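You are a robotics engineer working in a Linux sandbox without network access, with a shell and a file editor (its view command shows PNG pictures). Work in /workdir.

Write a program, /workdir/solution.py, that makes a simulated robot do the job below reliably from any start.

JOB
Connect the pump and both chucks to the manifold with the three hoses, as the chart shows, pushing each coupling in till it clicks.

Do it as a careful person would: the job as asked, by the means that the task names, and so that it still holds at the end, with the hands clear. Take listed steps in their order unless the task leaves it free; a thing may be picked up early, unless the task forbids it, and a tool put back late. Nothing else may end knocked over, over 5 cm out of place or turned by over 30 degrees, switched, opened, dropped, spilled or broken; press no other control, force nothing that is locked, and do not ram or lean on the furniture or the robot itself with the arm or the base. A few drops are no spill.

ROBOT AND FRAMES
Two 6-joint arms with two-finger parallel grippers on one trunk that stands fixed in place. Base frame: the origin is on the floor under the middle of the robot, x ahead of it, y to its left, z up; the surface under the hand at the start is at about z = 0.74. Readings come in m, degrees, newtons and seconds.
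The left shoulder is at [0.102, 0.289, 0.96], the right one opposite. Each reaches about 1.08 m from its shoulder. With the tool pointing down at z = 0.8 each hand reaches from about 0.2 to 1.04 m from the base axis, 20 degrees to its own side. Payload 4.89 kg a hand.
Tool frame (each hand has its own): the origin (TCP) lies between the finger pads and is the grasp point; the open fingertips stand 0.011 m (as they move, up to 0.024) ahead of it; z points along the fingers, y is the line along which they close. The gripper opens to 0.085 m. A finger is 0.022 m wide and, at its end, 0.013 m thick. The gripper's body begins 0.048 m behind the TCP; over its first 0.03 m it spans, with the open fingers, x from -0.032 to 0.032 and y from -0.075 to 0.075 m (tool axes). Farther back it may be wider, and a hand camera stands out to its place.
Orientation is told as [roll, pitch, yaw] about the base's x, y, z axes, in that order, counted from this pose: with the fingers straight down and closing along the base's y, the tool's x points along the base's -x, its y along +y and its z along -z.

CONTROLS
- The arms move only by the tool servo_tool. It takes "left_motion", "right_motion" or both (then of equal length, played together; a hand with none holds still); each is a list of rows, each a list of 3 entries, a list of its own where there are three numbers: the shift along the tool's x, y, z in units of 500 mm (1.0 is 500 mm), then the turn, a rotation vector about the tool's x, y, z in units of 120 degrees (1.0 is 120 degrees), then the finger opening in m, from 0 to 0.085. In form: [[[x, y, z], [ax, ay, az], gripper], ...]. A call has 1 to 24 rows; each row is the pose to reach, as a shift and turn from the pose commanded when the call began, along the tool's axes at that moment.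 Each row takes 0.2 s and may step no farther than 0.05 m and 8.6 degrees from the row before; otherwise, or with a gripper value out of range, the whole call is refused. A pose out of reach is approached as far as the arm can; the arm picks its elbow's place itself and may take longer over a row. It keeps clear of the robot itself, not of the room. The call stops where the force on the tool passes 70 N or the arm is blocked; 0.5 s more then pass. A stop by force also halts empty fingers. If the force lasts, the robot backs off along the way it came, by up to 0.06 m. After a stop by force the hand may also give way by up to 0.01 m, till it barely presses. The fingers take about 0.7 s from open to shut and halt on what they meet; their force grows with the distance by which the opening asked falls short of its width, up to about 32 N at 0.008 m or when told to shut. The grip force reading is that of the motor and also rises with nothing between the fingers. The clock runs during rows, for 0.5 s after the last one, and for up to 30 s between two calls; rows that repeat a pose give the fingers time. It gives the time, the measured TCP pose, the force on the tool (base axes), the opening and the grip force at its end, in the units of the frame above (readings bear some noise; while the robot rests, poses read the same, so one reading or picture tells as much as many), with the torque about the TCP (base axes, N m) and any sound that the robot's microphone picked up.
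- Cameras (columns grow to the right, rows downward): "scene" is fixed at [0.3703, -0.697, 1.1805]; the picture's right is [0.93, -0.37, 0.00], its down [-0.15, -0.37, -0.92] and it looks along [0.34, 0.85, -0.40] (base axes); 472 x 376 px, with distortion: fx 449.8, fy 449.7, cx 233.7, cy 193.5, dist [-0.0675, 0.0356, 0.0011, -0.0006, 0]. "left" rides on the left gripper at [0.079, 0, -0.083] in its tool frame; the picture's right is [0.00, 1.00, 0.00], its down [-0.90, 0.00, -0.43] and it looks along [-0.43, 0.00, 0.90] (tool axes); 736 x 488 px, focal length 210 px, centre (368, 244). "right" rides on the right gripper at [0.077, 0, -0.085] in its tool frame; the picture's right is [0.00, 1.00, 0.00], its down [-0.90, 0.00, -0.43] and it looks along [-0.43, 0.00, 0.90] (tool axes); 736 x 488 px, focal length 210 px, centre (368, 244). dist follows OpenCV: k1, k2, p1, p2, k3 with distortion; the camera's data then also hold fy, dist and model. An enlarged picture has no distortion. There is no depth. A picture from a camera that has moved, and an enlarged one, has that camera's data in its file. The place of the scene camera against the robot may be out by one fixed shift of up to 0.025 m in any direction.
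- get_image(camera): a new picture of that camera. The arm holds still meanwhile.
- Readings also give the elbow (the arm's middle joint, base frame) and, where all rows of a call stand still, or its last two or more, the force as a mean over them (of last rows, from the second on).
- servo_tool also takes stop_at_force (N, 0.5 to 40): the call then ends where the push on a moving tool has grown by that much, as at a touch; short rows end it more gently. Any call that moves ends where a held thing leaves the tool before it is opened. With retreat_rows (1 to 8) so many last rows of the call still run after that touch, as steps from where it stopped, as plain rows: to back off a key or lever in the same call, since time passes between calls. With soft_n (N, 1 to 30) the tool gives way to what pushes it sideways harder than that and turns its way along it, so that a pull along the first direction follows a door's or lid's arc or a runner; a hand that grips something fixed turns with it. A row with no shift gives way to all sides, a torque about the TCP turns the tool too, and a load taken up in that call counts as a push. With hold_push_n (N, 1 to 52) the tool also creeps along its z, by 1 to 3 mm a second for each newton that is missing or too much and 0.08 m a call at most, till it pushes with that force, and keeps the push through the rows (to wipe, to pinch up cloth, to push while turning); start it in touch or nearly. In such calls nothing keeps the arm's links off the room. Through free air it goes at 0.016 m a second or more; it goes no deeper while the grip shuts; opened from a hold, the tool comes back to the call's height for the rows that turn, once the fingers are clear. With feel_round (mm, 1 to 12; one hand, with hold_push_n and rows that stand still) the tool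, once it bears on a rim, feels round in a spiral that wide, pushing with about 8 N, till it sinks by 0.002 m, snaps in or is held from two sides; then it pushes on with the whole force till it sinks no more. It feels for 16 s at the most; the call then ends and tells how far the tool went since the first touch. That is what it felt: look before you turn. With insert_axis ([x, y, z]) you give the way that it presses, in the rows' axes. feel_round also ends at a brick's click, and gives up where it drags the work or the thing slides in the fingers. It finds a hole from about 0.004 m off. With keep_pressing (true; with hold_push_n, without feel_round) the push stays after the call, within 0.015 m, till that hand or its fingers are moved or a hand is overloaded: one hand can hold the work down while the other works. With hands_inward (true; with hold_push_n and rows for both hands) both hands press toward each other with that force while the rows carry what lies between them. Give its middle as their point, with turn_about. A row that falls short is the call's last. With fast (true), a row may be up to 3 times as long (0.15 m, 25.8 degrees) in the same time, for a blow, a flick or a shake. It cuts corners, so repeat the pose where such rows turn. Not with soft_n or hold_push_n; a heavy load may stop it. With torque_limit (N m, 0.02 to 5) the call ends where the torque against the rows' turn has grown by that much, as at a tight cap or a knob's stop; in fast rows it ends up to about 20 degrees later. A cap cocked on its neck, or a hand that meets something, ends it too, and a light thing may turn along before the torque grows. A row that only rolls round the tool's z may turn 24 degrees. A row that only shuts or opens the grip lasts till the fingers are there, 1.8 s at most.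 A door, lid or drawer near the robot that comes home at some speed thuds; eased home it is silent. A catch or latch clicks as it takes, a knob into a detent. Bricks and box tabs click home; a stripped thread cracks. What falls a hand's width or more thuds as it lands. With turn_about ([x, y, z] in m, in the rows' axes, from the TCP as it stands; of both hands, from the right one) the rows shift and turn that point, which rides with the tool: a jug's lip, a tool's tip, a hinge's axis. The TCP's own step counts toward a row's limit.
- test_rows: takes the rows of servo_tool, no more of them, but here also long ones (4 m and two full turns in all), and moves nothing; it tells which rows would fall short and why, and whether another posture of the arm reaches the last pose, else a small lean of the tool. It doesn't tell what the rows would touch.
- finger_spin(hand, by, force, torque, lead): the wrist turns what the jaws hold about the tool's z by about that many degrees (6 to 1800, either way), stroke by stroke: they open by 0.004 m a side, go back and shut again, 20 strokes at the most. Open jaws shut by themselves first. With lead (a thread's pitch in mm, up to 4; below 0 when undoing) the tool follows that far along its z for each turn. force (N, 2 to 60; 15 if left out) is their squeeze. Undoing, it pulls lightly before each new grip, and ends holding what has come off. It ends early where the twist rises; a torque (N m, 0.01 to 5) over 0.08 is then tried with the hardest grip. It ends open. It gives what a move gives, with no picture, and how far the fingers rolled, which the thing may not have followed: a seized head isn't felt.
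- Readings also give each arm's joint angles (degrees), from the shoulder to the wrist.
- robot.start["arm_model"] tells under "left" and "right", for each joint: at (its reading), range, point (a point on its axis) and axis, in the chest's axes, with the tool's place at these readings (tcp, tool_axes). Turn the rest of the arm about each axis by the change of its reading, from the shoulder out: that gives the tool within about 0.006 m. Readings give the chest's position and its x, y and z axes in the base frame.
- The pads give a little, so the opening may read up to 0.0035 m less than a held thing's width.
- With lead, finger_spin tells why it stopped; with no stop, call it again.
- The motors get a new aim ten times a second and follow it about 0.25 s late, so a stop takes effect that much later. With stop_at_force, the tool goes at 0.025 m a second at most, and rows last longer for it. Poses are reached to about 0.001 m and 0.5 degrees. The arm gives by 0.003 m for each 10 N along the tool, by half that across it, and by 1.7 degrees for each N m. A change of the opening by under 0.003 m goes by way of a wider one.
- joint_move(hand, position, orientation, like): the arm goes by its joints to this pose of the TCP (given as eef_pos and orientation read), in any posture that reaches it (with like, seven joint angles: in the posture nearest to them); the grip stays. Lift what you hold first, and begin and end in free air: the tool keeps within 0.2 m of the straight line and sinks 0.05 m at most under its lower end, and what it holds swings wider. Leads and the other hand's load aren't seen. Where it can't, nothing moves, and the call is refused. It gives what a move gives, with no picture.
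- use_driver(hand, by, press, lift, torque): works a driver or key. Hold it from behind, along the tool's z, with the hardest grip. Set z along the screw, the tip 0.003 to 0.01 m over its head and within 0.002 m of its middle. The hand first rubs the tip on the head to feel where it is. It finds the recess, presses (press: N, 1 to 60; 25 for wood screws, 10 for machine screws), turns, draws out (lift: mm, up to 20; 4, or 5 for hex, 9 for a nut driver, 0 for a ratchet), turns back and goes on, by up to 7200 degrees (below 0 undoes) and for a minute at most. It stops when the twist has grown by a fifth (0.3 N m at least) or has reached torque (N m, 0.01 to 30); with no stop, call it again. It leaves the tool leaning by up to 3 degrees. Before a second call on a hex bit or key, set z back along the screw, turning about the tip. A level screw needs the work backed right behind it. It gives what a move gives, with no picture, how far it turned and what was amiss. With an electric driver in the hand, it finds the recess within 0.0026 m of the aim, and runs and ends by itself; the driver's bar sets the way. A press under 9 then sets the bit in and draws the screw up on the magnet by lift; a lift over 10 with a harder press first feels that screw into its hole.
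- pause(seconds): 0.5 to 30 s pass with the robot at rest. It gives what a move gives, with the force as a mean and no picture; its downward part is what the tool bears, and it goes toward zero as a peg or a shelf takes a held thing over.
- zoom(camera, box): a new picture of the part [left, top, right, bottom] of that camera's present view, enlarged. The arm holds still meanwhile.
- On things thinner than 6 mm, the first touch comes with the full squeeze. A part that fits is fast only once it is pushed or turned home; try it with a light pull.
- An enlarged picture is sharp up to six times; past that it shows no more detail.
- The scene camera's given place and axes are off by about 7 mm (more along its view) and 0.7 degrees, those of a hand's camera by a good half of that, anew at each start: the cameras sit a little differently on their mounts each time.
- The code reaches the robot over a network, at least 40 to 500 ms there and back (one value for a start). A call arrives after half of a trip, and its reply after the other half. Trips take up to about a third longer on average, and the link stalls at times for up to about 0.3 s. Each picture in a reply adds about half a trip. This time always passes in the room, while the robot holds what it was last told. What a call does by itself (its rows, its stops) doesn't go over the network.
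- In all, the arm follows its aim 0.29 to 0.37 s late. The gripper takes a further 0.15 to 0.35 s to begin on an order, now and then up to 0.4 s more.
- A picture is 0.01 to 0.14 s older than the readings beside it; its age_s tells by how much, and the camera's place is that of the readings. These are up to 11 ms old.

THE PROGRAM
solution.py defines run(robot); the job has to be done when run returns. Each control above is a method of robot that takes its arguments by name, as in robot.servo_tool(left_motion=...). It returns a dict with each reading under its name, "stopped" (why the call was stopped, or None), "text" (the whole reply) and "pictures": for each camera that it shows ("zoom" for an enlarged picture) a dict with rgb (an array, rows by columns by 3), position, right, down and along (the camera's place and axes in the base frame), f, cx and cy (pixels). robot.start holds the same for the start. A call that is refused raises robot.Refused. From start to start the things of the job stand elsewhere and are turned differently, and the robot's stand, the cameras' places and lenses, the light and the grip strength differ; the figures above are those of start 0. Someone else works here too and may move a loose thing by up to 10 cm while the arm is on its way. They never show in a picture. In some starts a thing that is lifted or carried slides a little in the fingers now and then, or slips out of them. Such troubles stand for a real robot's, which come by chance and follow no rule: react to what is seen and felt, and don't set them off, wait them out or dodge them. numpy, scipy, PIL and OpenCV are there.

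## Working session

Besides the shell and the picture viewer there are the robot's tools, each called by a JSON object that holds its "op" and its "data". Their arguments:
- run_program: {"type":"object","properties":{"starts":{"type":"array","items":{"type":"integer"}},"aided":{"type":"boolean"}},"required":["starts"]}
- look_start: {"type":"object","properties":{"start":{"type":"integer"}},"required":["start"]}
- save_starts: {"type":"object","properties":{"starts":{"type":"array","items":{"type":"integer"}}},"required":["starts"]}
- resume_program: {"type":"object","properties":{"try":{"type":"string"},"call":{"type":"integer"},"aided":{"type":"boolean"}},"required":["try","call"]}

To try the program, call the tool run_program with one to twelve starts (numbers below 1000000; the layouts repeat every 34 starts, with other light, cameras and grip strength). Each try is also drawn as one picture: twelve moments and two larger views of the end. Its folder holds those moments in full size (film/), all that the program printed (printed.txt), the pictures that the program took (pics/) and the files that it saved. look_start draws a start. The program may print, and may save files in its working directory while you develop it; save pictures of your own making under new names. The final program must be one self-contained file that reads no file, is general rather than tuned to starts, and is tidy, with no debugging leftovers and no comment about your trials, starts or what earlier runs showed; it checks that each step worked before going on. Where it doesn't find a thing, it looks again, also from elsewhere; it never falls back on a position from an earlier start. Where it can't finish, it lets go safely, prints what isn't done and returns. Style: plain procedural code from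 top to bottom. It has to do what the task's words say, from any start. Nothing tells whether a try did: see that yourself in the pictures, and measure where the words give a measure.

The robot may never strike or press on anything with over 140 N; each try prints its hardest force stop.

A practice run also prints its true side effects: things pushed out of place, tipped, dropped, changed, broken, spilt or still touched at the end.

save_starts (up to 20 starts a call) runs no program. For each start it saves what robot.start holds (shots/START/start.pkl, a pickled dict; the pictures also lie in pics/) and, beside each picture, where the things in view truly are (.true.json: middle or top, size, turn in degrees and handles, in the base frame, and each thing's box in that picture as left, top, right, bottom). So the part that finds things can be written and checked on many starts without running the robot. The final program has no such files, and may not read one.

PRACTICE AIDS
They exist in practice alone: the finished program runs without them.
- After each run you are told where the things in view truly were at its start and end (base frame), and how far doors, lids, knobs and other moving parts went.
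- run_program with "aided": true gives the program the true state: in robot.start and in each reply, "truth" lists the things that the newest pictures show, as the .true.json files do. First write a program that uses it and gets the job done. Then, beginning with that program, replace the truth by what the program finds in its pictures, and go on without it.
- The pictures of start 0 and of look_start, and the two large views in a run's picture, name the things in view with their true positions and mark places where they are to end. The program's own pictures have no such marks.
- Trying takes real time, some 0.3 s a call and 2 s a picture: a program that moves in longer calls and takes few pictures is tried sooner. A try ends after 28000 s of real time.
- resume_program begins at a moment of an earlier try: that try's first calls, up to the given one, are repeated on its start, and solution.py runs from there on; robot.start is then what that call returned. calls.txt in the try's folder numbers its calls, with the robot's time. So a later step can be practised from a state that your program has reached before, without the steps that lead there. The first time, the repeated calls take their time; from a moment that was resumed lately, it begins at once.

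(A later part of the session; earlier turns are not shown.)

View /workdir/v/ports_030.png

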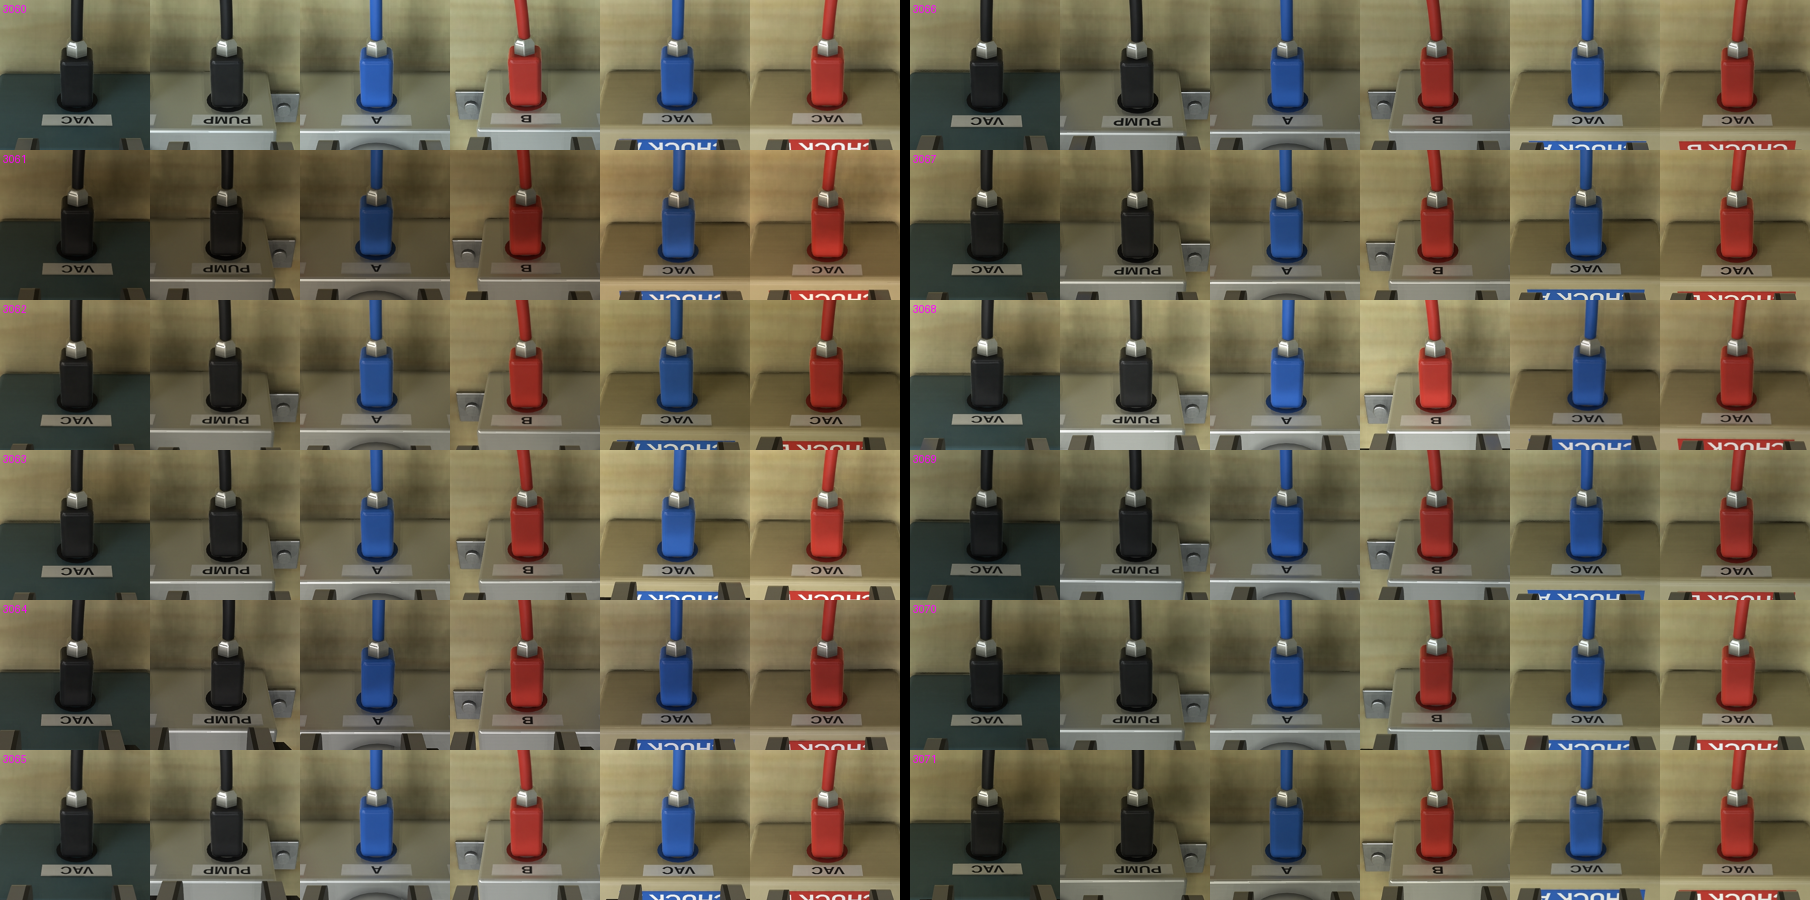

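View /workdir/v/extra_030.png

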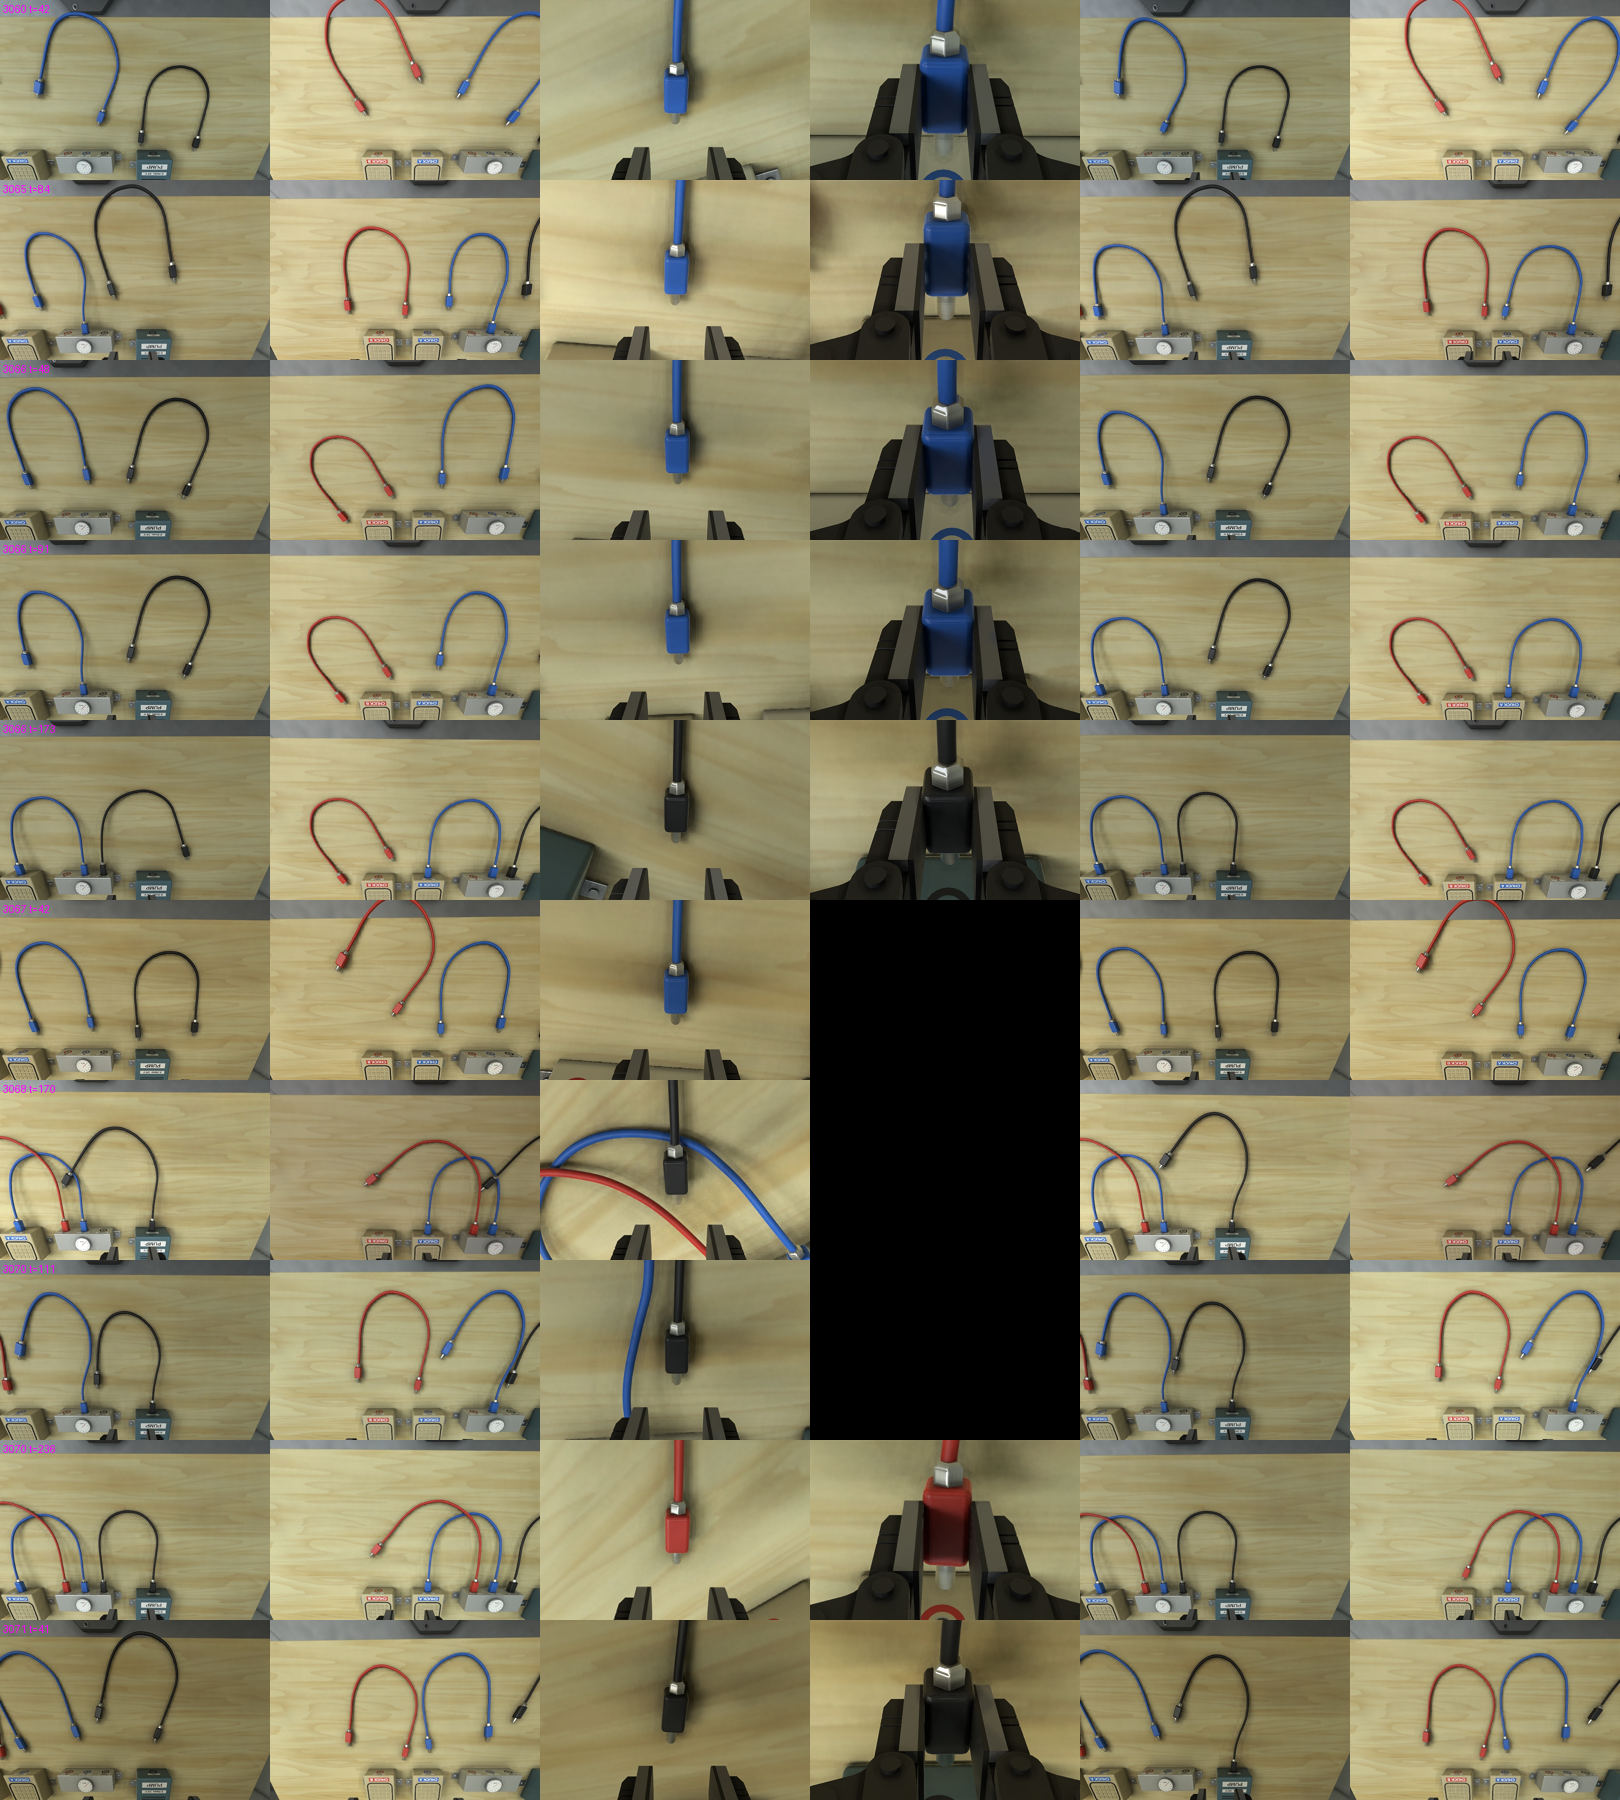

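View /workdir/runs/030_start3067/film.png

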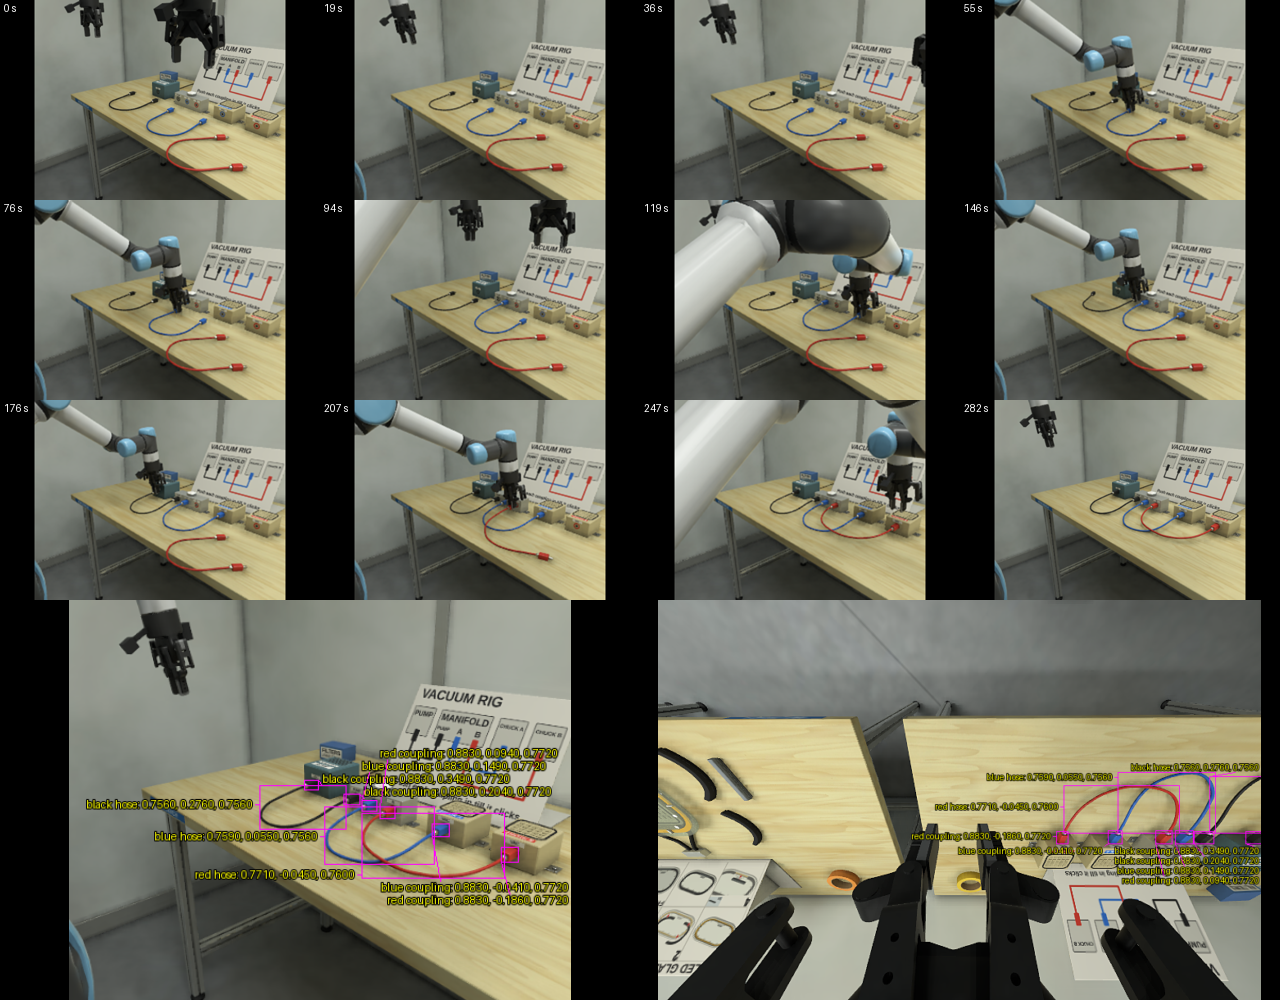

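{"op": "run_program", "data": {"starts": [3072,3073,3074,3075,3076,3077,3078,3079,3080,3081]}}

```text
start 3072: the program ran to its end; ended at 266 s after 170 calls; force stops 0; side effects: none; picture: runs/031_start3072/film.png
truly, at the start (base frame, m): black hose middle [0.617, 0.153, 0.744]; black coupling middle [0.692, 0.286, 0.748], turned -63.0 degrees; black coupling middle [0.768, 0.134, 0.748], turned -63.0 degrees; blue hose middle [0.624, -0.168, 0.744]; blue coupling middle [0.696, -0.034, 0.748], turned -62.0 degrees; blue coupling middle [0.775, -0.184, 0.748], turned -62.0 degrees; red hose middle [0.662, -0.436, 0.744]; red coupling middle [0.758, -0.316, 0.748], turned -72.0 degrees; red coupling middle [0.809, -0.479, 0.748], turned -72.0 degrees
truly, at the end (base frame, m): black hose middle [0.686, 0.136, 0.756]; black coupling middle [0.812, 0.208, 0.772], turned -90.0 degrees; black coupling middle [0.813, 0.063, 0.772], turned -90.0 degrees; blue hose middle [0.688, -0.088, 0.756]; blue coupling middle [0.812, 0.008, 0.772], turned -90.0 degrees; blue coupling middle [0.813, -0.182, 0.772], turned -90.0 degrees; red hose middle [0.7, -0.187, 0.76]; red coupling middle [0.812, -0.048, 0.772], turned -89.0 degrees; red coupling middle [0.812, -0.327, 0.772], turned -91.0 degrees
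All three hoses are connected.

start 3073: the program ran to its end; ended at 338 s after 188 calls; force stops 0; side effects: none; picture: runs/031_start3073/film.png
truly, at the start (base frame, m): black hose middle [0.719, 0.324, 0.744]; black coupling middle [0.871, 0.341, 0.748], turned -117.0 degrees; black coupling middle [0.793, 0.19, 0.748], turned -117.0 degrees; blue hose middle [0.629, -0.076, 0.744]; blue coupling middle [0.747, 0.022, 0.748], turned -84.0 degrees; blue coupling middle [0.764, -0.147, 0.748], turned -84.0 degrees; red hose middle [0.498, -0.282, 0.741]; red coupling middle [0.641, -0.229, 0.748], turned -104.0 degrees; red coupling middle [0.6, -0.394, 0.748], turned -104.0 degrees
truly, at the end (base frame, m): black hose middle [0.686, 0.134, 0.756]; black coupling middle [0.812, 0.208, 0.772], turned -90.0 degrees; black coupling middle [0.813, 0.063, 0.772], turned -90.0 degrees; blue hose middle [0.689, -0.087, 0.755]; blue coupling middle [0.812, 0.008, 0.772], turned -90.0 degrees; blue coupling middle [0.813, -0.182, 0.772], turned -90.0 degrees; red hose middle [0.7, -0.187, 0.76]; red coupling middle [0.813, -0.048, 0.772], turned -89.0 degrees; red coupling middle [0.813, -0.327, 0.772], turned -90.0 degrees
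All three hoses are connected.

start 3074: the program ran to its end; ended at 272 s after 187 calls; force stops 0; side effects: none; picture: runs/031_start3074/film.png
truly, at the start (base frame, m): black hose middle [0.587, 0.125, 0.744]; black coupling middle [0.676, 0.249, 0.748], turned -70.0 degrees; black coupling middle [0.736, 0.089, 0.748], turned -70.0 degrees; blue hose middle [0.597, -0.141, 0.744]; blue coupling middle [0.665, -0.028, 0.748], turned -56.0 degrees; blue coupling middle [0.76, -0.169, 0.748], turned -56.0 degrees; red hose middle [0.516, -0.257, 0.742]; red coupling middle [0.667, -0.243, 0.748], turned -119.0 degrees; red coupling middle [0.586, -0.392, 0.748], turned -118.0 degrees
truly, at the end (base frame, m): black hose middle [0.686, 0.136, 0.756]; black coupling middle [0.813, 0.208, 0.772], turned -90.0 degrees; black coupling middle [0.813, 0.063, 0.772], turned -90.0 degrees; blue hose middle [0.695, -0.061, 0.756]; blue coupling middle [0.813, 0.008, 0.772], turned -90.0 degrees; blue coupling middle [0.813, -0.182, 0.772], turned -90.0 degrees; red hose middle [0.701, -0.187, 0.758]; red coupling middle [0.813, -0.048, 0.772], turned -90.0 degrees; red coupling middle [0.813, -0.327, 0.772], turned -90.0 degrees
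All three hoses are connected.

start 3075: the program ran to its end; ended at 290 s after 181 calls; force stops 0; side effects: none; picture: runs/031_start3075/film.png
truly, at the start (base frame, m): black hose middle [0.586, 0.389, 0.744]; black coupling middle [0.728, 0.443, 0.748], turned -103.0 degrees; black coupling middle [0.69, 0.277, 0.748], turned -103.0 degrees; blue hose middle [0.593, 0.017, 0.744]; blue coupling middle [0.687, 0.137, 0.748], turned -72.0 degrees; blue coupling middle [0.74, -0.025, 0.748], turned -72.0 degrees; red hose middle [0.558, -0.226, 0.744]; red coupling middle [0.675, -0.128, 0.748], turned -84.0 degrees; red coupling middle [0.693, -0.297, 0.748], turned -84.0 degrees
truly, at the end (base frame, m): black hose middle [0.686, 0.275, 0.756]; black coupling middle [0.813, 0.349, 0.772], turned -90.0 degrees; black coupling middle [0.813, 0.204, 0.772], turned -90.0 degrees; blue hose middle [0.689, 0.055, 0.755]; blue coupling middle [0.813, 0.149, 0.772], turned -90.0 degrees; blue coupling middle [0.813, -0.041, 0.772], turned -90.0 degrees; red hose middle [0.7, -0.045, 0.759]; red coupling middle [0.813, 0.094, 0.772], turned -90.0 degrees; red coupling middle [0.813, -0.186, 0.772], turned -90.0 degrees
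All three hoses are connected.

start 3076: the program ran to its end; ended at 288 s after 185 calls; force stops 0; side effects: none; picture: runs/031_start3076/film.png
truly, at the start (base frame, m): black hose middle [0.64, 0.292, 0.744]; black coupling middle [0.732, 0.414, 0.748], turned -71.0 degrees; black coupling middle [0.788, 0.253, 0.748], turned -71.0 degrees; blue hose middle [0.6, 0.102, 0.744]; blue coupling middle [0.747, 0.142, 0.748], turned -109.0 degrees; blue coupling middle [0.693, -0.019, 0.748], turned -109.0 degrees; red hose middle [0.624, -0.307, 0.744]; red coupling middle [0.719, -0.188, 0.748], turned -72.0 degrees; red coupling middle [0.771, -0.35, 0.748], turned -72.0 degrees
truly, at the end (base frame, m): black hose middle [0.721, 0.24, 0.755]; black coupling middle [0.848, 0.314, 0.772], turned -90.0 degrees; black coupling middle [0.848, 0.169, 0.772], turned -90.0 degrees; blue hose middle [0.724, 0.02, 0.755]; blue coupling middle [0.848, 0.114, 0.772], turned -90.0 degrees; blue coupling middle [0.848, -0.076, 0.772], turned -90.0 degrees; red hose middle [0.736, -0.081, 0.76]; red coupling middle [0.848, 0.059, 0.772], turned -90.0 degrees; red coupling middle [0.848, -0.221, 0.772], turned -90.0 degrees
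All three hoses are connected.

start 3077: the program ran to its end; ended at 298 s after 193 calls; force stops 0; side effects: none; picture: runs/031_start3077/film.png
truly, at the start (base frame, m): black hose middle [0.707, 0.332, 0.744]; black coupling middle [0.859, 0.326, 0.748], turned -126.0 degrees; black coupling middle [0.759, 0.189, 0.748], turned -126.0 degrees; blue hose middle [0.619, -0.046, 0.744]; blue coupling middle [0.762, 0.008, 0.748], turned -103.0 degrees; blue coupling middle [0.723, -0.157, 0.748], turned -103.0 degrees; red hose middle [0.553, -0.371, 0.744]; red coupling middle [0.625, -0.236, 0.748], turned -62.0 degrees; red coupling middle [0.705, -0.385, 0.748], turned -62.0 degrees
truly, at the end (base frame, m): black hose middle [0.686, 0.134, 0.756]; black coupling middle [0.813, 0.208, 0.772], turned -90.0 degrees; black coupling middle [0.813, 0.063, 0.772], turned -90.0 degrees; blue hose middle [0.688, -0.087, 0.755]; blue coupling middle [0.813, 0.008, 0.772], turned -90.0 degrees; blue coupling middle [0.813, -0.182, 0.772], turned -90.0 degrees; red hose middle [0.7, -0.187, 0.76]; red coupling middle [0.813, -0.048, 0.772], turned -89.0 degrees; red coupling middle [0.813, -0.327, 0.772], turned -90.0 degrees
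All three hoses are connected.

start 3078: the program ran to its end; ended at 251 s after 173 calls; force stops 0; side effects: none; picture: runs/031_start3078/film.png
truly, at the start (base frame, m): black hose middle [0.587, 0.14, 0.746]; black coupling middle [0.701, 0.245, 0.748], turned -80.0 degrees; black coupling middle [0.725, 0.076, 0.749], turned -80.0 degrees; blue hose middle [0.605, 0.019, 0.744]; blue coupling middle [0.757, 0.022, 0.748], turned -122.0 degrees; blue coupling middle [0.666, -0.121, 0.748], turned -123.0 degrees; red hose middle [0.514, -0.349, 0.742]; red coupling middle [0.593, -0.218, 0.748], turned -65.0 degrees; red coupling middle [0.664, -0.372, 0.748], turned -65.0 degrees
truly, at the end (base frame, m): black hose middle [0.686, 0.136, 0.756]; black coupling middle [0.813, 0.208, 0.772], turned -90.0 degrees; black coupling middle [0.813, 0.063, 0.772], turned -90.0 degrees; blue hose middle [0.689, -0.087, 0.755]; blue coupling middle [0.813, 0.008, 0.772], turned -90.0 degrees; blue coupling middle [0.813, -0.182, 0.772], turned -90.0 degrees; red hose middle [0.7, -0.187, 0.76]; red coupling middle [0.813, -0.048, 0.772], turned -89.0 degrees; red coupling middle [0.813, -0.327, 0.772], turned -90.0 degrees
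All three hoses are connected.

start 3079: the program ran to its end; ended at 304 s after 169 calls; force stops 0; side effects: none; picture: runs/031_start3079/film.png
truly, at the start (base frame, m): black hose middle [0.611, 0.198, 0.744]; black coupling middle [0.693, 0.311, 0.748], turned -63.0 degrees; black coupling middle [0.771, 0.159, 0.748], turned -63.0 degrees; blue hose middle [0.566, 0.046, 0.744]; blue coupling middle [0.697, 0.124, 0.748], turned -93.0 degrees; blue coupling middle [0.688, -0.046, 0.748], turned -93.0 degrees; red hose middle [0.546, -0.239, 0.744]; red coupling middle [0.682, -0.17, 0.748], turned -97.0 degrees; red coupling middle [0.662, -0.339, 0.748], turned -97.0 degrees
truly, at the end (base frame, m): black hose middle [0.688, 0.229, 0.756]; black coupling middle [0.813, 0.278, 0.772], turned -90.0 degrees; black coupling middle [0.813, 0.133, 0.772], turned -90.0 degrees; blue hose middle [0.689, -0.019, 0.756]; blue coupling middle [0.813, 0.078, 0.772], turned -90.0 degrees; blue coupling middle [0.812, -0.112, 0.772], turned -90.0 degrees; red hose middle [0.7, -0.116, 0.76]; red coupling middle [0.813, 0.023, 0.772], turned -89.0 degrees; red coupling middle [0.813, -0.256, 0.772], turned -91.0 degrees
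All three hoses are connected.

start 3080: the program ran to its end; ended at 327 s after 183 calls; force stops 0; side effects: none; picture: runs/031_start3080/film.png
truly, at the start (base frame, m): black hose middle [0.641, 0.343, 0.744]; black coupling middle [0.776, 0.415, 0.748], turned -96.0 degrees; black coupling middle [0.758, 0.246, 0.748], turned -96.0 degrees; blue hose middle [0.625, 0.056, 0.744]; blue coupling middle [0.732, 0.165, 0.748], turned -78.0 degrees; blue coupling middle [0.766, -0.001, 0.748], turned -78.0 degrees; red hose middle [0.644, -0.199, 0.744]; red coupling middle [0.699, -0.057, 0.748], turned -55.0 degrees; red coupling middle [0.797, -0.196, 0.748], turned -55.0 degrees
truly, at the end (base frame, m): black hose middle [0.721, 0.313, 0.755]; black coupling middle [0.848, 0.384, 0.772], turned -90.0 degrees; black coupling middle [0.848, 0.239, 0.772], turned -90.0 degrees; blue hose middle [0.724, 0.09, 0.755]; blue coupling middle [0.848, 0.184, 0.772], turned -90.0 degrees; blue coupling middle [0.848, -0.006, 0.772], turned -90.0 degrees; red hose middle [0.736, -0.01, 0.76]; red coupling middle [0.848, 0.129, 0.772], turned -90.0 degrees; red coupling middle [0.848, -0.15, 0.772], turned -90.0 degrees
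All three hoses are connected.

start 3081: the program ran to its end; ended at 269 s after 174 calls; force stops 0; side effects: none; picture: runs/031_start3081/film.png
truly, at the start (base frame, m): black hose middle [0.679, 0.283, 0.744]; black coupling middle [0.803, 0.372, 0.748], turned -88.0 degrees; black coupling middle [0.809, 0.203, 0.748], turned -88.0 degrees; blue hose middle [0.614, 0.105, 0.744]; blue coupling middle [0.758, 0.157, 0.748], turned -104.0 degrees; blue coupling middle [0.716, -0.008, 0.748], turned -104.0 degrees; red hose middle [0.601, -0.214, 0.744]; red coupling middle [0.727, -0.128, 0.748], turned -90.0 degrees; red coupling middle [0.728, -0.298, 0.748], turned -90.0 degrees
truly, at the end (base frame, m): black hose middle [0.721, 0.242, 0.756]; black coupling middle [0.848, 0.314, 0.772], turned -90.0 degrees; black coupling middle [0.848, 0.169, 0.772], turned -90.0 degrees; blue hose middle [0.724, 0.017, 0.755]; blue coupling middle [0.848, 0.114, 0.772], turned -90.0 degrees; blue coupling middle [0.848, -0.076, 0.772], turned -90.0 degrees; red hose middle [0.736, -0.081, 0.76]; red coupling middle [0.848, 0.059, 0.772], turned -89.0 degrees; red coupling middle [0.848, -0.221, 0.772], turned -90.0 degrees
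All three hoses are connected.
```

{"op": "run_program", "data": {"starts": [3082,3083,3084,3085,3086,3087,3088,3089,3090,3091,3092,3093]}}

```text
start 3082: the program ran to its end; ended at 305 s after 187 calls; force stops 0; side effects: none; picture: runs/032_start3082/film.png
truly, at the start (base frame, m): black hose middle [0.641, 0.288, 0.744]; black coupling middle [0.737, 0.407, 0.748], turned -73.0 degrees; black coupling middle [0.788, 0.245, 0.748], turned -73.0 degrees; blue hose middle [0.646, 0.066, 0.744]; blue coupling middle [0.776, 0.145, 0.748], turned -93.0 degrees; blue coupling middle [0.769, -0.025, 0.748], turned -93.0 degrees; red hose middle [0.632, -0.238, 0.744]; red coupling middle [0.778, -0.193, 0.748], turned -107.0 degrees; red coupling middle [0.729, -0.356, 0.748], turned -107.0 degrees
truly, at the end (base frame, m): black hose middle [0.721, 0.24, 0.756]; black coupling middle [0.848, 0.314, 0.772], turned -90.0 degrees; black coupling middle [0.848, 0.169, 0.772], turned -90.0 degrees; blue hose middle [0.724, 0.019, 0.755]; blue coupling middle [0.848, 0.114, 0.772], turned -90.0 degrees; blue coupling middle [0.848, -0.076, 0.772], turned -90.0 degrees; red hose middle [0.736, -0.081, 0.759]; red coupling middle [0.848, 0.059, 0.772], turned -90.0 degrees; red coupling middle [0.848, -0.221, 0.772], turned -90.0 degrees
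All three hoses are connected.

start 3083: the program ran to its end; ended at 266 s after 181 calls; force stops 0; side effects: none; picture: runs/032_start3083/film.png
truly, at the start (base frame, m): black hose middle [0.706, 0.373, 0.744]; black coupling middle [0.839, 0.449, 0.748], turned -94.0 degrees; black coupling middle [0.826, 0.279, 0.748], turned -94.0 degrees; blue hose middle [0.651, 0.124, 0.744]; blue coupling middle [0.721, 0.259, 0.748], turned -61.0 degrees; blue coupling middle [0.803, 0.11, 0.748], turned -61.0 degrees; red hose middle [0.554, -0.226, 0.743]; red coupling middle [0.692, -0.161, 0.748], turned -99.0 degrees; red coupling middle [0.666, -0.329, 0.748], turned -99.0 degrees
truly, at the end (base frame, m): black hose middle [0.721, 0.24, 0.756]; black coupling middle [0.848, 0.314, 0.772], turned -90.0 degrees; black coupling middle [0.848, 0.169, 0.772], turned -90.0 degrees; blue hose middle [0.724, 0.019, 0.755]; blue coupling middle [0.848, 0.114, 0.772], turned -90.0 degrees; blue coupling middle [0.848, -0.076, 0.772], turned -90.0 degrees; red hose middle [0.736, -0.081, 0.76]; red coupling middle [0.848, 0.059, 0.772], turned -90.0 degrees; red coupling middle [0.848, -0.221, 0.772], turned -90.0 degrees
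All three hoses are connected.

start 3084: the program ran to its end; ended at 331 s after 196 calls; force stops 0; side effects: none; picture: runs/032_start3084/film.png
truly, at the start (base frame, m): black hose middle [0.602, 0.256, 0.744]; black coupling middle [0.747, 0.306, 0.748], turned -105.0 degrees; black coupling middle [0.703, 0.141, 0.748], turned -105.0 degrees; blue hose middle [0.638, -0.047, 0.744]; blue coupling middle [0.742, 0.064, 0.748], turned -77.0 degrees; blue coupling middle [0.78, -0.101, 0.748], turned -77.0 degrees; red hose middle [0.58, -0.337, 0.744]; red coupling middle [0.678, -0.219, 0.748], turned -73.0 degrees; red coupling middle [0.726, -0.382, 0.748], turned -73.0 degrees
truly, at the end (base frame, m): black hose middle [0.721, 0.171, 0.756]; black coupling middle [0.848, 0.243, 0.772], turned -90.0 degrees; black coupling middle [0.848, 0.098, 0.772], turned -90.0 degrees; blue hose middle [0.724, -0.052, 0.755]; blue coupling middle [0.848, 0.043, 0.772], turned -90.0 degrees; blue coupling middle [0.848, -0.147, 0.772], turned -90.0 degrees; red hose middle [0.735, -0.152, 0.76]; red coupling middle [0.848, -0.012, 0.772], turned -89.0 degrees; red coupling middle [0.848, -0.292, 0.772], turned -91.0 degrees
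All three hoses are connected.

start 3085: the program ran to its end; ended at 336 s after 186 calls; force stops 0; side effects: none; picture: runs/032_start3085/film.png
truly, at the start (base frame, m): black hose middle [0.535, 0.352, 0.744]; black coupling middle [0.676, 0.411, 0.748], turned -101.0 degrees; black coupling middle [0.643, 0.244, 0.748], turned -101.0 degrees; blue hose middle [0.589, 0.173, 0.744]; blue coupling middle [0.749, 0.178, 0.748], turned -126.0 degrees; blue coupling middle [0.649, 0.04, 0.748], turned -126.0 degrees; red hose middle [0.57, -0.174, 0.744]; red coupling middle [0.722, -0.153, 0.748], turned -116.0 degrees; red coupling middle [0.647, -0.306, 0.748], turned -116.0 degrees
truly, at the end (base frame, m): black hose middle [0.686, 0.277, 0.756]; black coupling middle [0.813, 0.349, 0.772], turned -90.0 degrees; black coupling middle [0.813, 0.204, 0.772], turned -90.0 degrees; blue hose middle [0.688, 0.044, 0.756]; blue coupling middle [0.812, 0.149, 0.772], turned -90.0 degrees; blue coupling middle [0.813, -0.041, 0.772], turned -90.0 degrees; red hose middle [0.7, -0.045, 0.76]; red coupling middle [0.813, 0.094, 0.772], turned -90.0 degrees; red coupling middle [0.813, -0.186, 0.772], turned -91.0 degrees
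All three hoses are connected.

start 3086: the program ran to its end; ended at 303 s after 202 calls; force stops 0; side effects: none; picture: runs/032_start3086/film.png
truly, at the start (base frame, m): black hose middle [0.552, 0.316, 0.746]; black coupling middle [0.674, 0.407, 0.748], turned -87.0 degrees; black coupling middle [0.684, 0.238, 0.749], turned -87.0 degrees; blue hose middle [0.621, 0.236, 0.744]; blue coupling middle [0.77, 0.267, 0.748], turned -112.0 degrees; blue coupling middle [0.707, 0.109, 0.748], turned -112.0 degrees; red hose middle [0.603, -0.279, 0.744]; red coupling middle [0.647, -0.133, 0.748], turned -51.0 degrees; red coupling middle [0.755, -0.264, 0.748], turned -51.0 degrees
truly, at the end (base frame, m): black hose middle [0.686, 0.278, 0.756]; black coupling middle [0.812, 0.349, 0.772], turned -90.0 degrees; black coupling middle [0.813, 0.204, 0.772], turned -90.0 degrees; blue hose middle [0.688, 0.053, 0.755]; blue coupling middle [0.813, 0.149, 0.772], turned -89.0 degrees; blue coupling middle [0.812, -0.041, 0.772], turned -90.0 degrees; red hose middle [0.7, -0.045, 0.76]; red coupling middle [0.813, 0.094, 0.772], turned -90.0 degrees; red coupling middle [0.813, -0.186, 0.772], turned -91.0 degrees
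All three hoses are connected.

start 3087: the program ran to its end; ended at 354 s after 216 calls; force stops 0; side effects: none; picture: runs/032_start3087/film.png
truly, at the start (base frame, m): black hose middle [0.629, 0.342, 0.746]; black coupling middle [0.776, 0.379, 0.748], turned -110.0 degrees; black coupling middle [0.721, 0.217, 0.749], turned -111.0 degrees; blue hose middle [0.691, 0.252, 0.744]; blue coupling middle [0.831, 0.313, 0.748], turned -100.0 degrees; blue coupling middle [0.8, 0.146, 0.748], turned -100.0 degrees; red hose middle [0.592, -0.142, 0.743]; red coupling middle [0.743, -0.12, 0.748], turned -116.0 degrees; red coupling middle [0.669, -0.274, 0.748], turned -116.0 degrees
truly, at the end (base frame, m): black hose middle [0.756, 0.277, 0.756]; black coupling middle [0.883, 0.349, 0.772], turned -90.0 degrees; black coupling middle [0.883, 0.204, 0.772], turned -90.0 degrees; blue hose middle [0.759, 0.054, 0.755]; blue coupling middle [0.883, 0.149, 0.772], turned -90.0 degrees; blue coupling middle [0.883, -0.041, 0.772], turned -90.0 degrees; red hose middle [0.771, -0.045, 0.759]; red coupling middle [0.883, 0.094, 0.772], turned -90.0 degrees; red coupling middle [0.883, -0.186, 0.772], turned -90.0 degrees
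All three hoses are connected.

start 3088: the program ran to its end; ended at 341 s after 185 calls; force stops 0; side effects: none; picture: runs/032_start3088/film.png
truly, at the start (base frame, m): black hose middle [0.649, 0.312, 0.744]; black coupling middle [0.8, 0.334, 0.748], turned -116.0 degrees; black coupling middle [0.727, 0.181, 0.748], turned -116.0 degrees; blue hose middle [0.645, -0.043, 0.744]; blue coupling middle [0.692, 0.102, 0.748], turned -52.0 degrees; blue coupling middle [0.797, -0.032, 0.748], turned -52.0 degrees; red hose middle [0.642, -0.219, 0.744]; red coupling middle [0.788, -0.175, 0.748], turned -107.0 degrees; red coupling middle [0.739, -0.338, 0.748], turned -107.0 degrees
truly, at the end (base frame, m): black hose middle [0.721, 0.242, 0.756]; black coupling middle [0.848, 0.314, 0.772], turned -90.0 degrees; black coupling middle [0.848, 0.169, 0.772], turned -90.0 degrees; blue hose middle [0.724, 0.019, 0.755]; blue coupling middle [0.848, 0.114, 0.772], turned -90.0 degrees; blue coupling middle [0.848, -0.076, 0.772], turned -90.0 degrees; red hose middle [0.735, -0.081, 0.759]; red coupling middle [0.848, 0.059, 0.772], turned -89.0 degrees; red coupling middle [0.848, -0.221, 0.772], turned -90.0 degrees
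All three hoses are connected.

start 3089: the program ran to its end; ended at 278 s after 181 calls; force stops 0; side effects: none; picture: runs/032_start3089/film.png
truly, at the start (base frame, m): black hose middle [0.539, 0.186, 0.745]; black coupling middle [0.67, 0.26, 0.748], turned -94.0 degrees; black coupling middle [0.662, 0.091, 0.749], turned -96.0 degrees; blue hose middle [0.614, 0.051, 0.744]; blue coupling middle [0.717, 0.164, 0.748], turned -76.0 degrees; blue coupling middle [0.757, -0.001, 0.748], turned -76.0 degrees; red hose middle [0.635, -0.365, 0.744]; red coupling middle [0.766, -0.286, 0.748], turned -93.0 degrees; red coupling middle [0.758, -0.455, 0.748], turned -92.0 degrees
truly, at the end (base frame, m): black hose middle [0.694, 0.102, 0.762]; black coupling middle [0.812, 0.207, 0.772], turned -89.0 degrees; black coupling middle [0.813, 0.062, 0.772], turned -89.0 degrees; blue hose middle [0.691, -0.073, 0.756]; blue coupling middle [0.812, 0.008, 0.772], turned -90.0 degrees; blue coupling middle [0.813, -0.182, 0.772], turned -91.0 degrees; red hose middle [0.7, -0.188, 0.759]; red coupling middle [0.813, -0.048, 0.772], turned -89.0 degrees; red coupling middle [0.813, -0.327, 0.772], turned -90.0 degrees
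All three hoses are connected.

start 3090: the program ran to its end; ended at 319 s after 207 calls; force stops 0; side effects: none; picture: runs/032_start3090/film.png
truly, at the start (base frame, m): black hose middle [0.612, 0.239, 0.744]; black coupling middle [0.698, 0.365, 0.748], turned -68.0 degrees; black coupling middle [0.762, 0.207, 0.748], turned -68.0 degrees; blue hose middle [0.605, 0.03, 0.744]; blue coupling middle [0.692, 0.155, 0.748], turned -69.0 degrees; blue coupling middle [0.754, -0.003, 0.748], turned -69.0 degrees; red hose middle [0.605, -0.207, 0.744]; red coupling middle [0.748, -0.155, 0.748], turned -104.0 degrees; red coupling middle [0.708, -0.32, 0.748], turned -104.0 degrees
truly, at the end (base frame, m): black hose middle [0.721, 0.242, 0.756]; black coupling middle [0.848, 0.314, 0.772], turned -90.0 degrees; black coupling middle [0.848, 0.169, 0.772], turned -90.0 degrees; blue hose middle [0.724, 0.016, 0.756]; blue coupling middle [0.848, 0.114, 0.772], turned -90.0 degrees; blue coupling middle [0.848, -0.076, 0.772], turned -90.0 degrees; red hose middle [0.735, -0.081, 0.76]; red coupling middle [0.848, 0.059, 0.772], turned -89.0 degrees; red coupling middle [0.848, -0.221, 0.772], turned -91.0 degrees
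All three hoses are connected.

start 3091: the program ran to its end; ended at 303 s after 182 calls; force stops 0; side effects: none; picture: runs/032_start3091/film.png
truly, at the start (base frame, m): black hose middle [0.689, 0.388, 0.744]; black coupling middle [0.839, 0.415, 0.748], turned -114.0 degrees; black coupling middle [0.771, 0.259, 0.748], turned -114.0 degrees; blue hose middle [0.603, 0.061, 0.744]; blue coupling middle [0.72, 0.159, 0.748], turned -84.0 degrees; blue coupling middle [0.739, -0.01, 0.748], turned -84.0 degrees; red hose middle [0.565, -0.282, 0.743]; red coupling middle [0.644, -0.151, 0.748], turned -65.0 degrees; red coupling middle [0.716, -0.305, 0.748], turned -65.0 degrees
truly, at the end (base frame, m): black hose middle [0.721, 0.24, 0.756]; black coupling middle [0.848, 0.314, 0.772], turned -90.0 degrees; black coupling middle [0.848, 0.169, 0.772], turned -90.0 degrees; blue hose middle [0.724, 0.019, 0.755]; blue coupling middle [0.848, 0.114, 0.772], turned -90.0 degrees; blue coupling middle [0.848, -0.076, 0.772], turned -90.0 degrees; red hose middle [0.736, -0.081, 0.76]; red coupling middle [0.848, 0.059, 0.772], turned -89.0 degrees; red coupling middle [0.848, -0.221, 0.772], turned -91.0 degrees
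All three hoses are connected.

start 3092: the program ran to its end; ended at 309 s after 193 calls; force stops 0; side effects: none; picture: runs/032_start3092/film.png
truly, at the start (base frame, m): black hose middle [0.574, 0.372, 0.744]; black coupling middle [0.726, 0.388, 0.748], turned -118.0 degrees; black coupling middle [0.646, 0.238, 0.748], turned -118.0 degrees; blue hose middle [0.622, 0.099, 0.744]; blue coupling middle [0.76, 0.166, 0.748], turned -98.0 degrees; blue coupling middle [0.736, -0.003, 0.748], turned -98.0 degrees; red hose middle [0.533, -0.154, 0.744]; red coupling middle [0.665, -0.078, 0.748], turned -94.0 degrees; red coupling middle [0.653, -0.247, 0.748], turned -94.0 degrees
truly, at the end (base frame, m): black hose middle [0.686, 0.278, 0.756]; black coupling middle [0.813, 0.349, 0.772], turned -90.0 degrees; black coupling middle [0.813, 0.204, 0.772], turned -90.0 degrees; blue hose middle [0.689, 0.055, 0.756]; blue coupling middle [0.812, 0.149, 0.772], turned -90.0 degrees; blue coupling middle [0.813, -0.041, 0.772], turned -90.0 degrees; red hose middle [0.7, -0.045, 0.76]; red coupling middle [0.813, 0.094, 0.772], turned -90.0 degrees; red coupling middle [0.813, -0.186, 0.772], turned -90.0 degrees
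All three hoses are connected.

start 3093: the program ran to its end; ended at 275 s after 172 calls; force stops 0; side effects: none; picture: runs/032_start3093/film.png
truly, at the start (base frame, m): black hose middle [0.601, 0.221, 0.744]; black coupling middle [0.666, 0.357, 0.748], turned -59.0 degrees; black coupling middle [0.755, 0.212, 0.748], turned -60.0 degrees; blue hose middle [0.582, 0.053, 0.744]; blue coupling middle [0.723, 0.119, 0.748], turned -96.0 degrees; blue coupling middle [0.694, -0.049, 0.748], turned -99.0 degrees; red hose middle [0.577, -0.277, 0.744]; red coupling middle [0.72, -0.224, 0.748], turned -103.0 degrees; red coupling middle [0.681, -0.389, 0.748], turned -103.0 degrees
truly, at the end (base frame, m): black hose middle [0.686, 0.205, 0.756]; black coupling middle [0.813, 0.278, 0.772], turned -90.0 degrees; black coupling middle [0.813, 0.133, 0.772], turned -90.0 degrees; blue hose middle [0.688, -0.016, 0.756]; blue coupling middle [0.812, 0.078, 0.772], turned -90.0 degrees; blue coupling middle [0.812, -0.112, 0.772], turned -90.0 degrees; red hose middle [0.7, -0.116, 0.76]; red coupling middle [0.813, 0.023, 0.772], turned -90.0 degrees; red coupling middle [0.812, -0.256, 0.772], turned -91.0 degrees
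All three hoses are connected.
```

```bash
cd /workdir && python3 fin6.py 031 | cut -c1-200; python3 fin6.py 032 | cut -c1-200; for d in runs/03[012]_*; do cmp -s solution.py $d/solution.py || echo differs $d; done; cat runs/03[012]_*/printed.txt | sort | uniq -c; head -5 runs/032_start3087/calls.txt
```

```text
3072 6 goes 18c/2z 18c/2z 17c/2z 17c/2z 17c/2z 19c/2z
3073 7 goes 20c/2z 18c/2z 18c/2z 8c/0z 18c/2z 20c/2z 20c/2z
   t=161 s3.9 s1.5 s2.7 s2.2 s3.4 s2.2 s1.6 s2.5
3074 6 goes 22c/2z 21c/2z 22c/2z 21c/2z 19c/2z 18c/2z
3075 6 goes 20c/2z 18c/2z 19c/2z 21c/2z 19c/2z 19c/2z
3076 6 goes 20c/2z 21c/2z 18c/2z 21c/2z 21c/2z 19c/2z
3077 7 goes 19c/2z 19c/2z 20c/2z 9c/0z 20c/2z 19c/2z 21c/2z
   t=141 s3.7 s1.2 s0.9 s2.6 s2.0 s3.2 s2.0 s1.3 s2.2
3078 6 goes 18c/2z 19c/2z 18c/2z 17c/2z 18c/2z 19c/2z
3079 6 goes 18c/2z 17c/2z 17c/2z 19c/2z 17c/2z 17c/2z
3080 6 goes 21c/2z 21c/2z 17c/2z 20c/2z 20c/2z 19c/2z
3081 6 goes 18c/2z 18c/2z 20c/2z 18c/2z 17c/2z 18c/2z
3082 6 goes 20c/2z 22c/2z 22c/2z 19c/2z 21c/2z 18c/2z
3083 6 goes 20c/2z 19c/2z 20c/2z 19c/2z 19c/2z 19c/2z
3084 7 goes 13c/1z 19c/2z 19c/2z 17c/2z 19c/2z 21c/2z 22c/2z
   t=47 s5.6 s1.3 z0.3 s1.6 s1.0 s1.1 s2.5 s2.0 s2.0 s1.2 s2.1 s1.1 s2.7
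3085 6 goes 21c/2z 20c/2z 20c/2z 21c/2z 20c/2z 19c/2z
3086 8 goes 17c/2z 18c/2z 19c/2z 14c/1z 17c/2z 12c/1z 18c/2z 18c/2z
   t=134 s4.0 s1.1 z0.1 s1.2 s1.4 s1.1 s0.8 s0.8 s2.5 s1.8 s2.8 s1.9 s1.2 s2.7
   t=189 s4.2 s1.9 s1.0 z0.1 s1.3 s0.8 s2.3 s1.6 s2.1 s1.6 s0.9 s3.6
3087 8 goes 13c/1z 20c/2z 15c/2z 17c/2z 19c/2z 19c/2z 21c/2z 23c/2z
   t=46 s5.2 s1.2 z0.2 s1.5 s1.0 s1.0 s2.4 s1.0 s1.9 s2.2 s2.0 s1.0 s2.5
   t=107 s5.2 s1.1 z0.4 s1.7 s2.4 s1.0 s1.8 s2.1 s1.4 z0.2 s2.5 s3.0 s1.8 s1.2 s3.0
   t=279 s3.7 s1.2 s1.2 z0.2 s1.7 s1.0 s2.4 s1.0 s1.8 s3.4 s1.4 z0.2 s1.9 s1.0 s1.0 s1.0 s1.0 s3.6 s1.6 s2.1 s1.8 s1.4 s2.1
3088 6 goes 19c/2z 20c/2z 18c/2z 21c/2z 21c/2z 21c/2z
3089 6 goes 21c/2z 18c/2z 17c/2z 19c/2z 20c/2z 22c/2z
3090 7 goes 20c/2z 22c/2z 22c/2z 23c/2z 20c/2z 13c/1z 20c/2z
   t=152 s5.1 s1.2 s1.1 z0.1 s1.6 s0.9 s1.1 s2.5 s2.0 s3.2 s1.3 z0.1 s1.8 s1.0 s1.0 s0.9 s1.0 s3.6 s1.5 s2.1 s1.7 s1.2 s3.7
   t=226 s4.5 s1.1 z0.2 s1.4 s1.5 s1.2 s0.9 s2.4 s1.7 s2.8 s1.7 s1.4 s3.7
3091 7 goes 18c/2z 17c/2z 17c/2z 10c/1z 18c/2z 18c/2z 17c/2z
   t=146 s4.4 s1.2 z0.2 s1.5 s2.7 s1.9 s2.5 s2.0 s1.1 s2.9
3092 7 goes 18c/2z 19c/2z 19c/2z 11c/1z 20c/2z 20c/2z 19c/2z
   t=149 s4.4 s1.2 z0.2 s1.4 s1.0 s2.6 s1.8 s2.4 s2.0 s0.9 s3.0
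3093 6 goes 18c/2z 19c/2z 19c/2z 17c/2z 18c/2z 17c/2z
     34 All three hoses are connected.
1 2.8 s servo_tool
2 4.8 s servo_tool
3 5.0 s zoom
4 7.7 s servo_tool
5 7.9 s zoom
```

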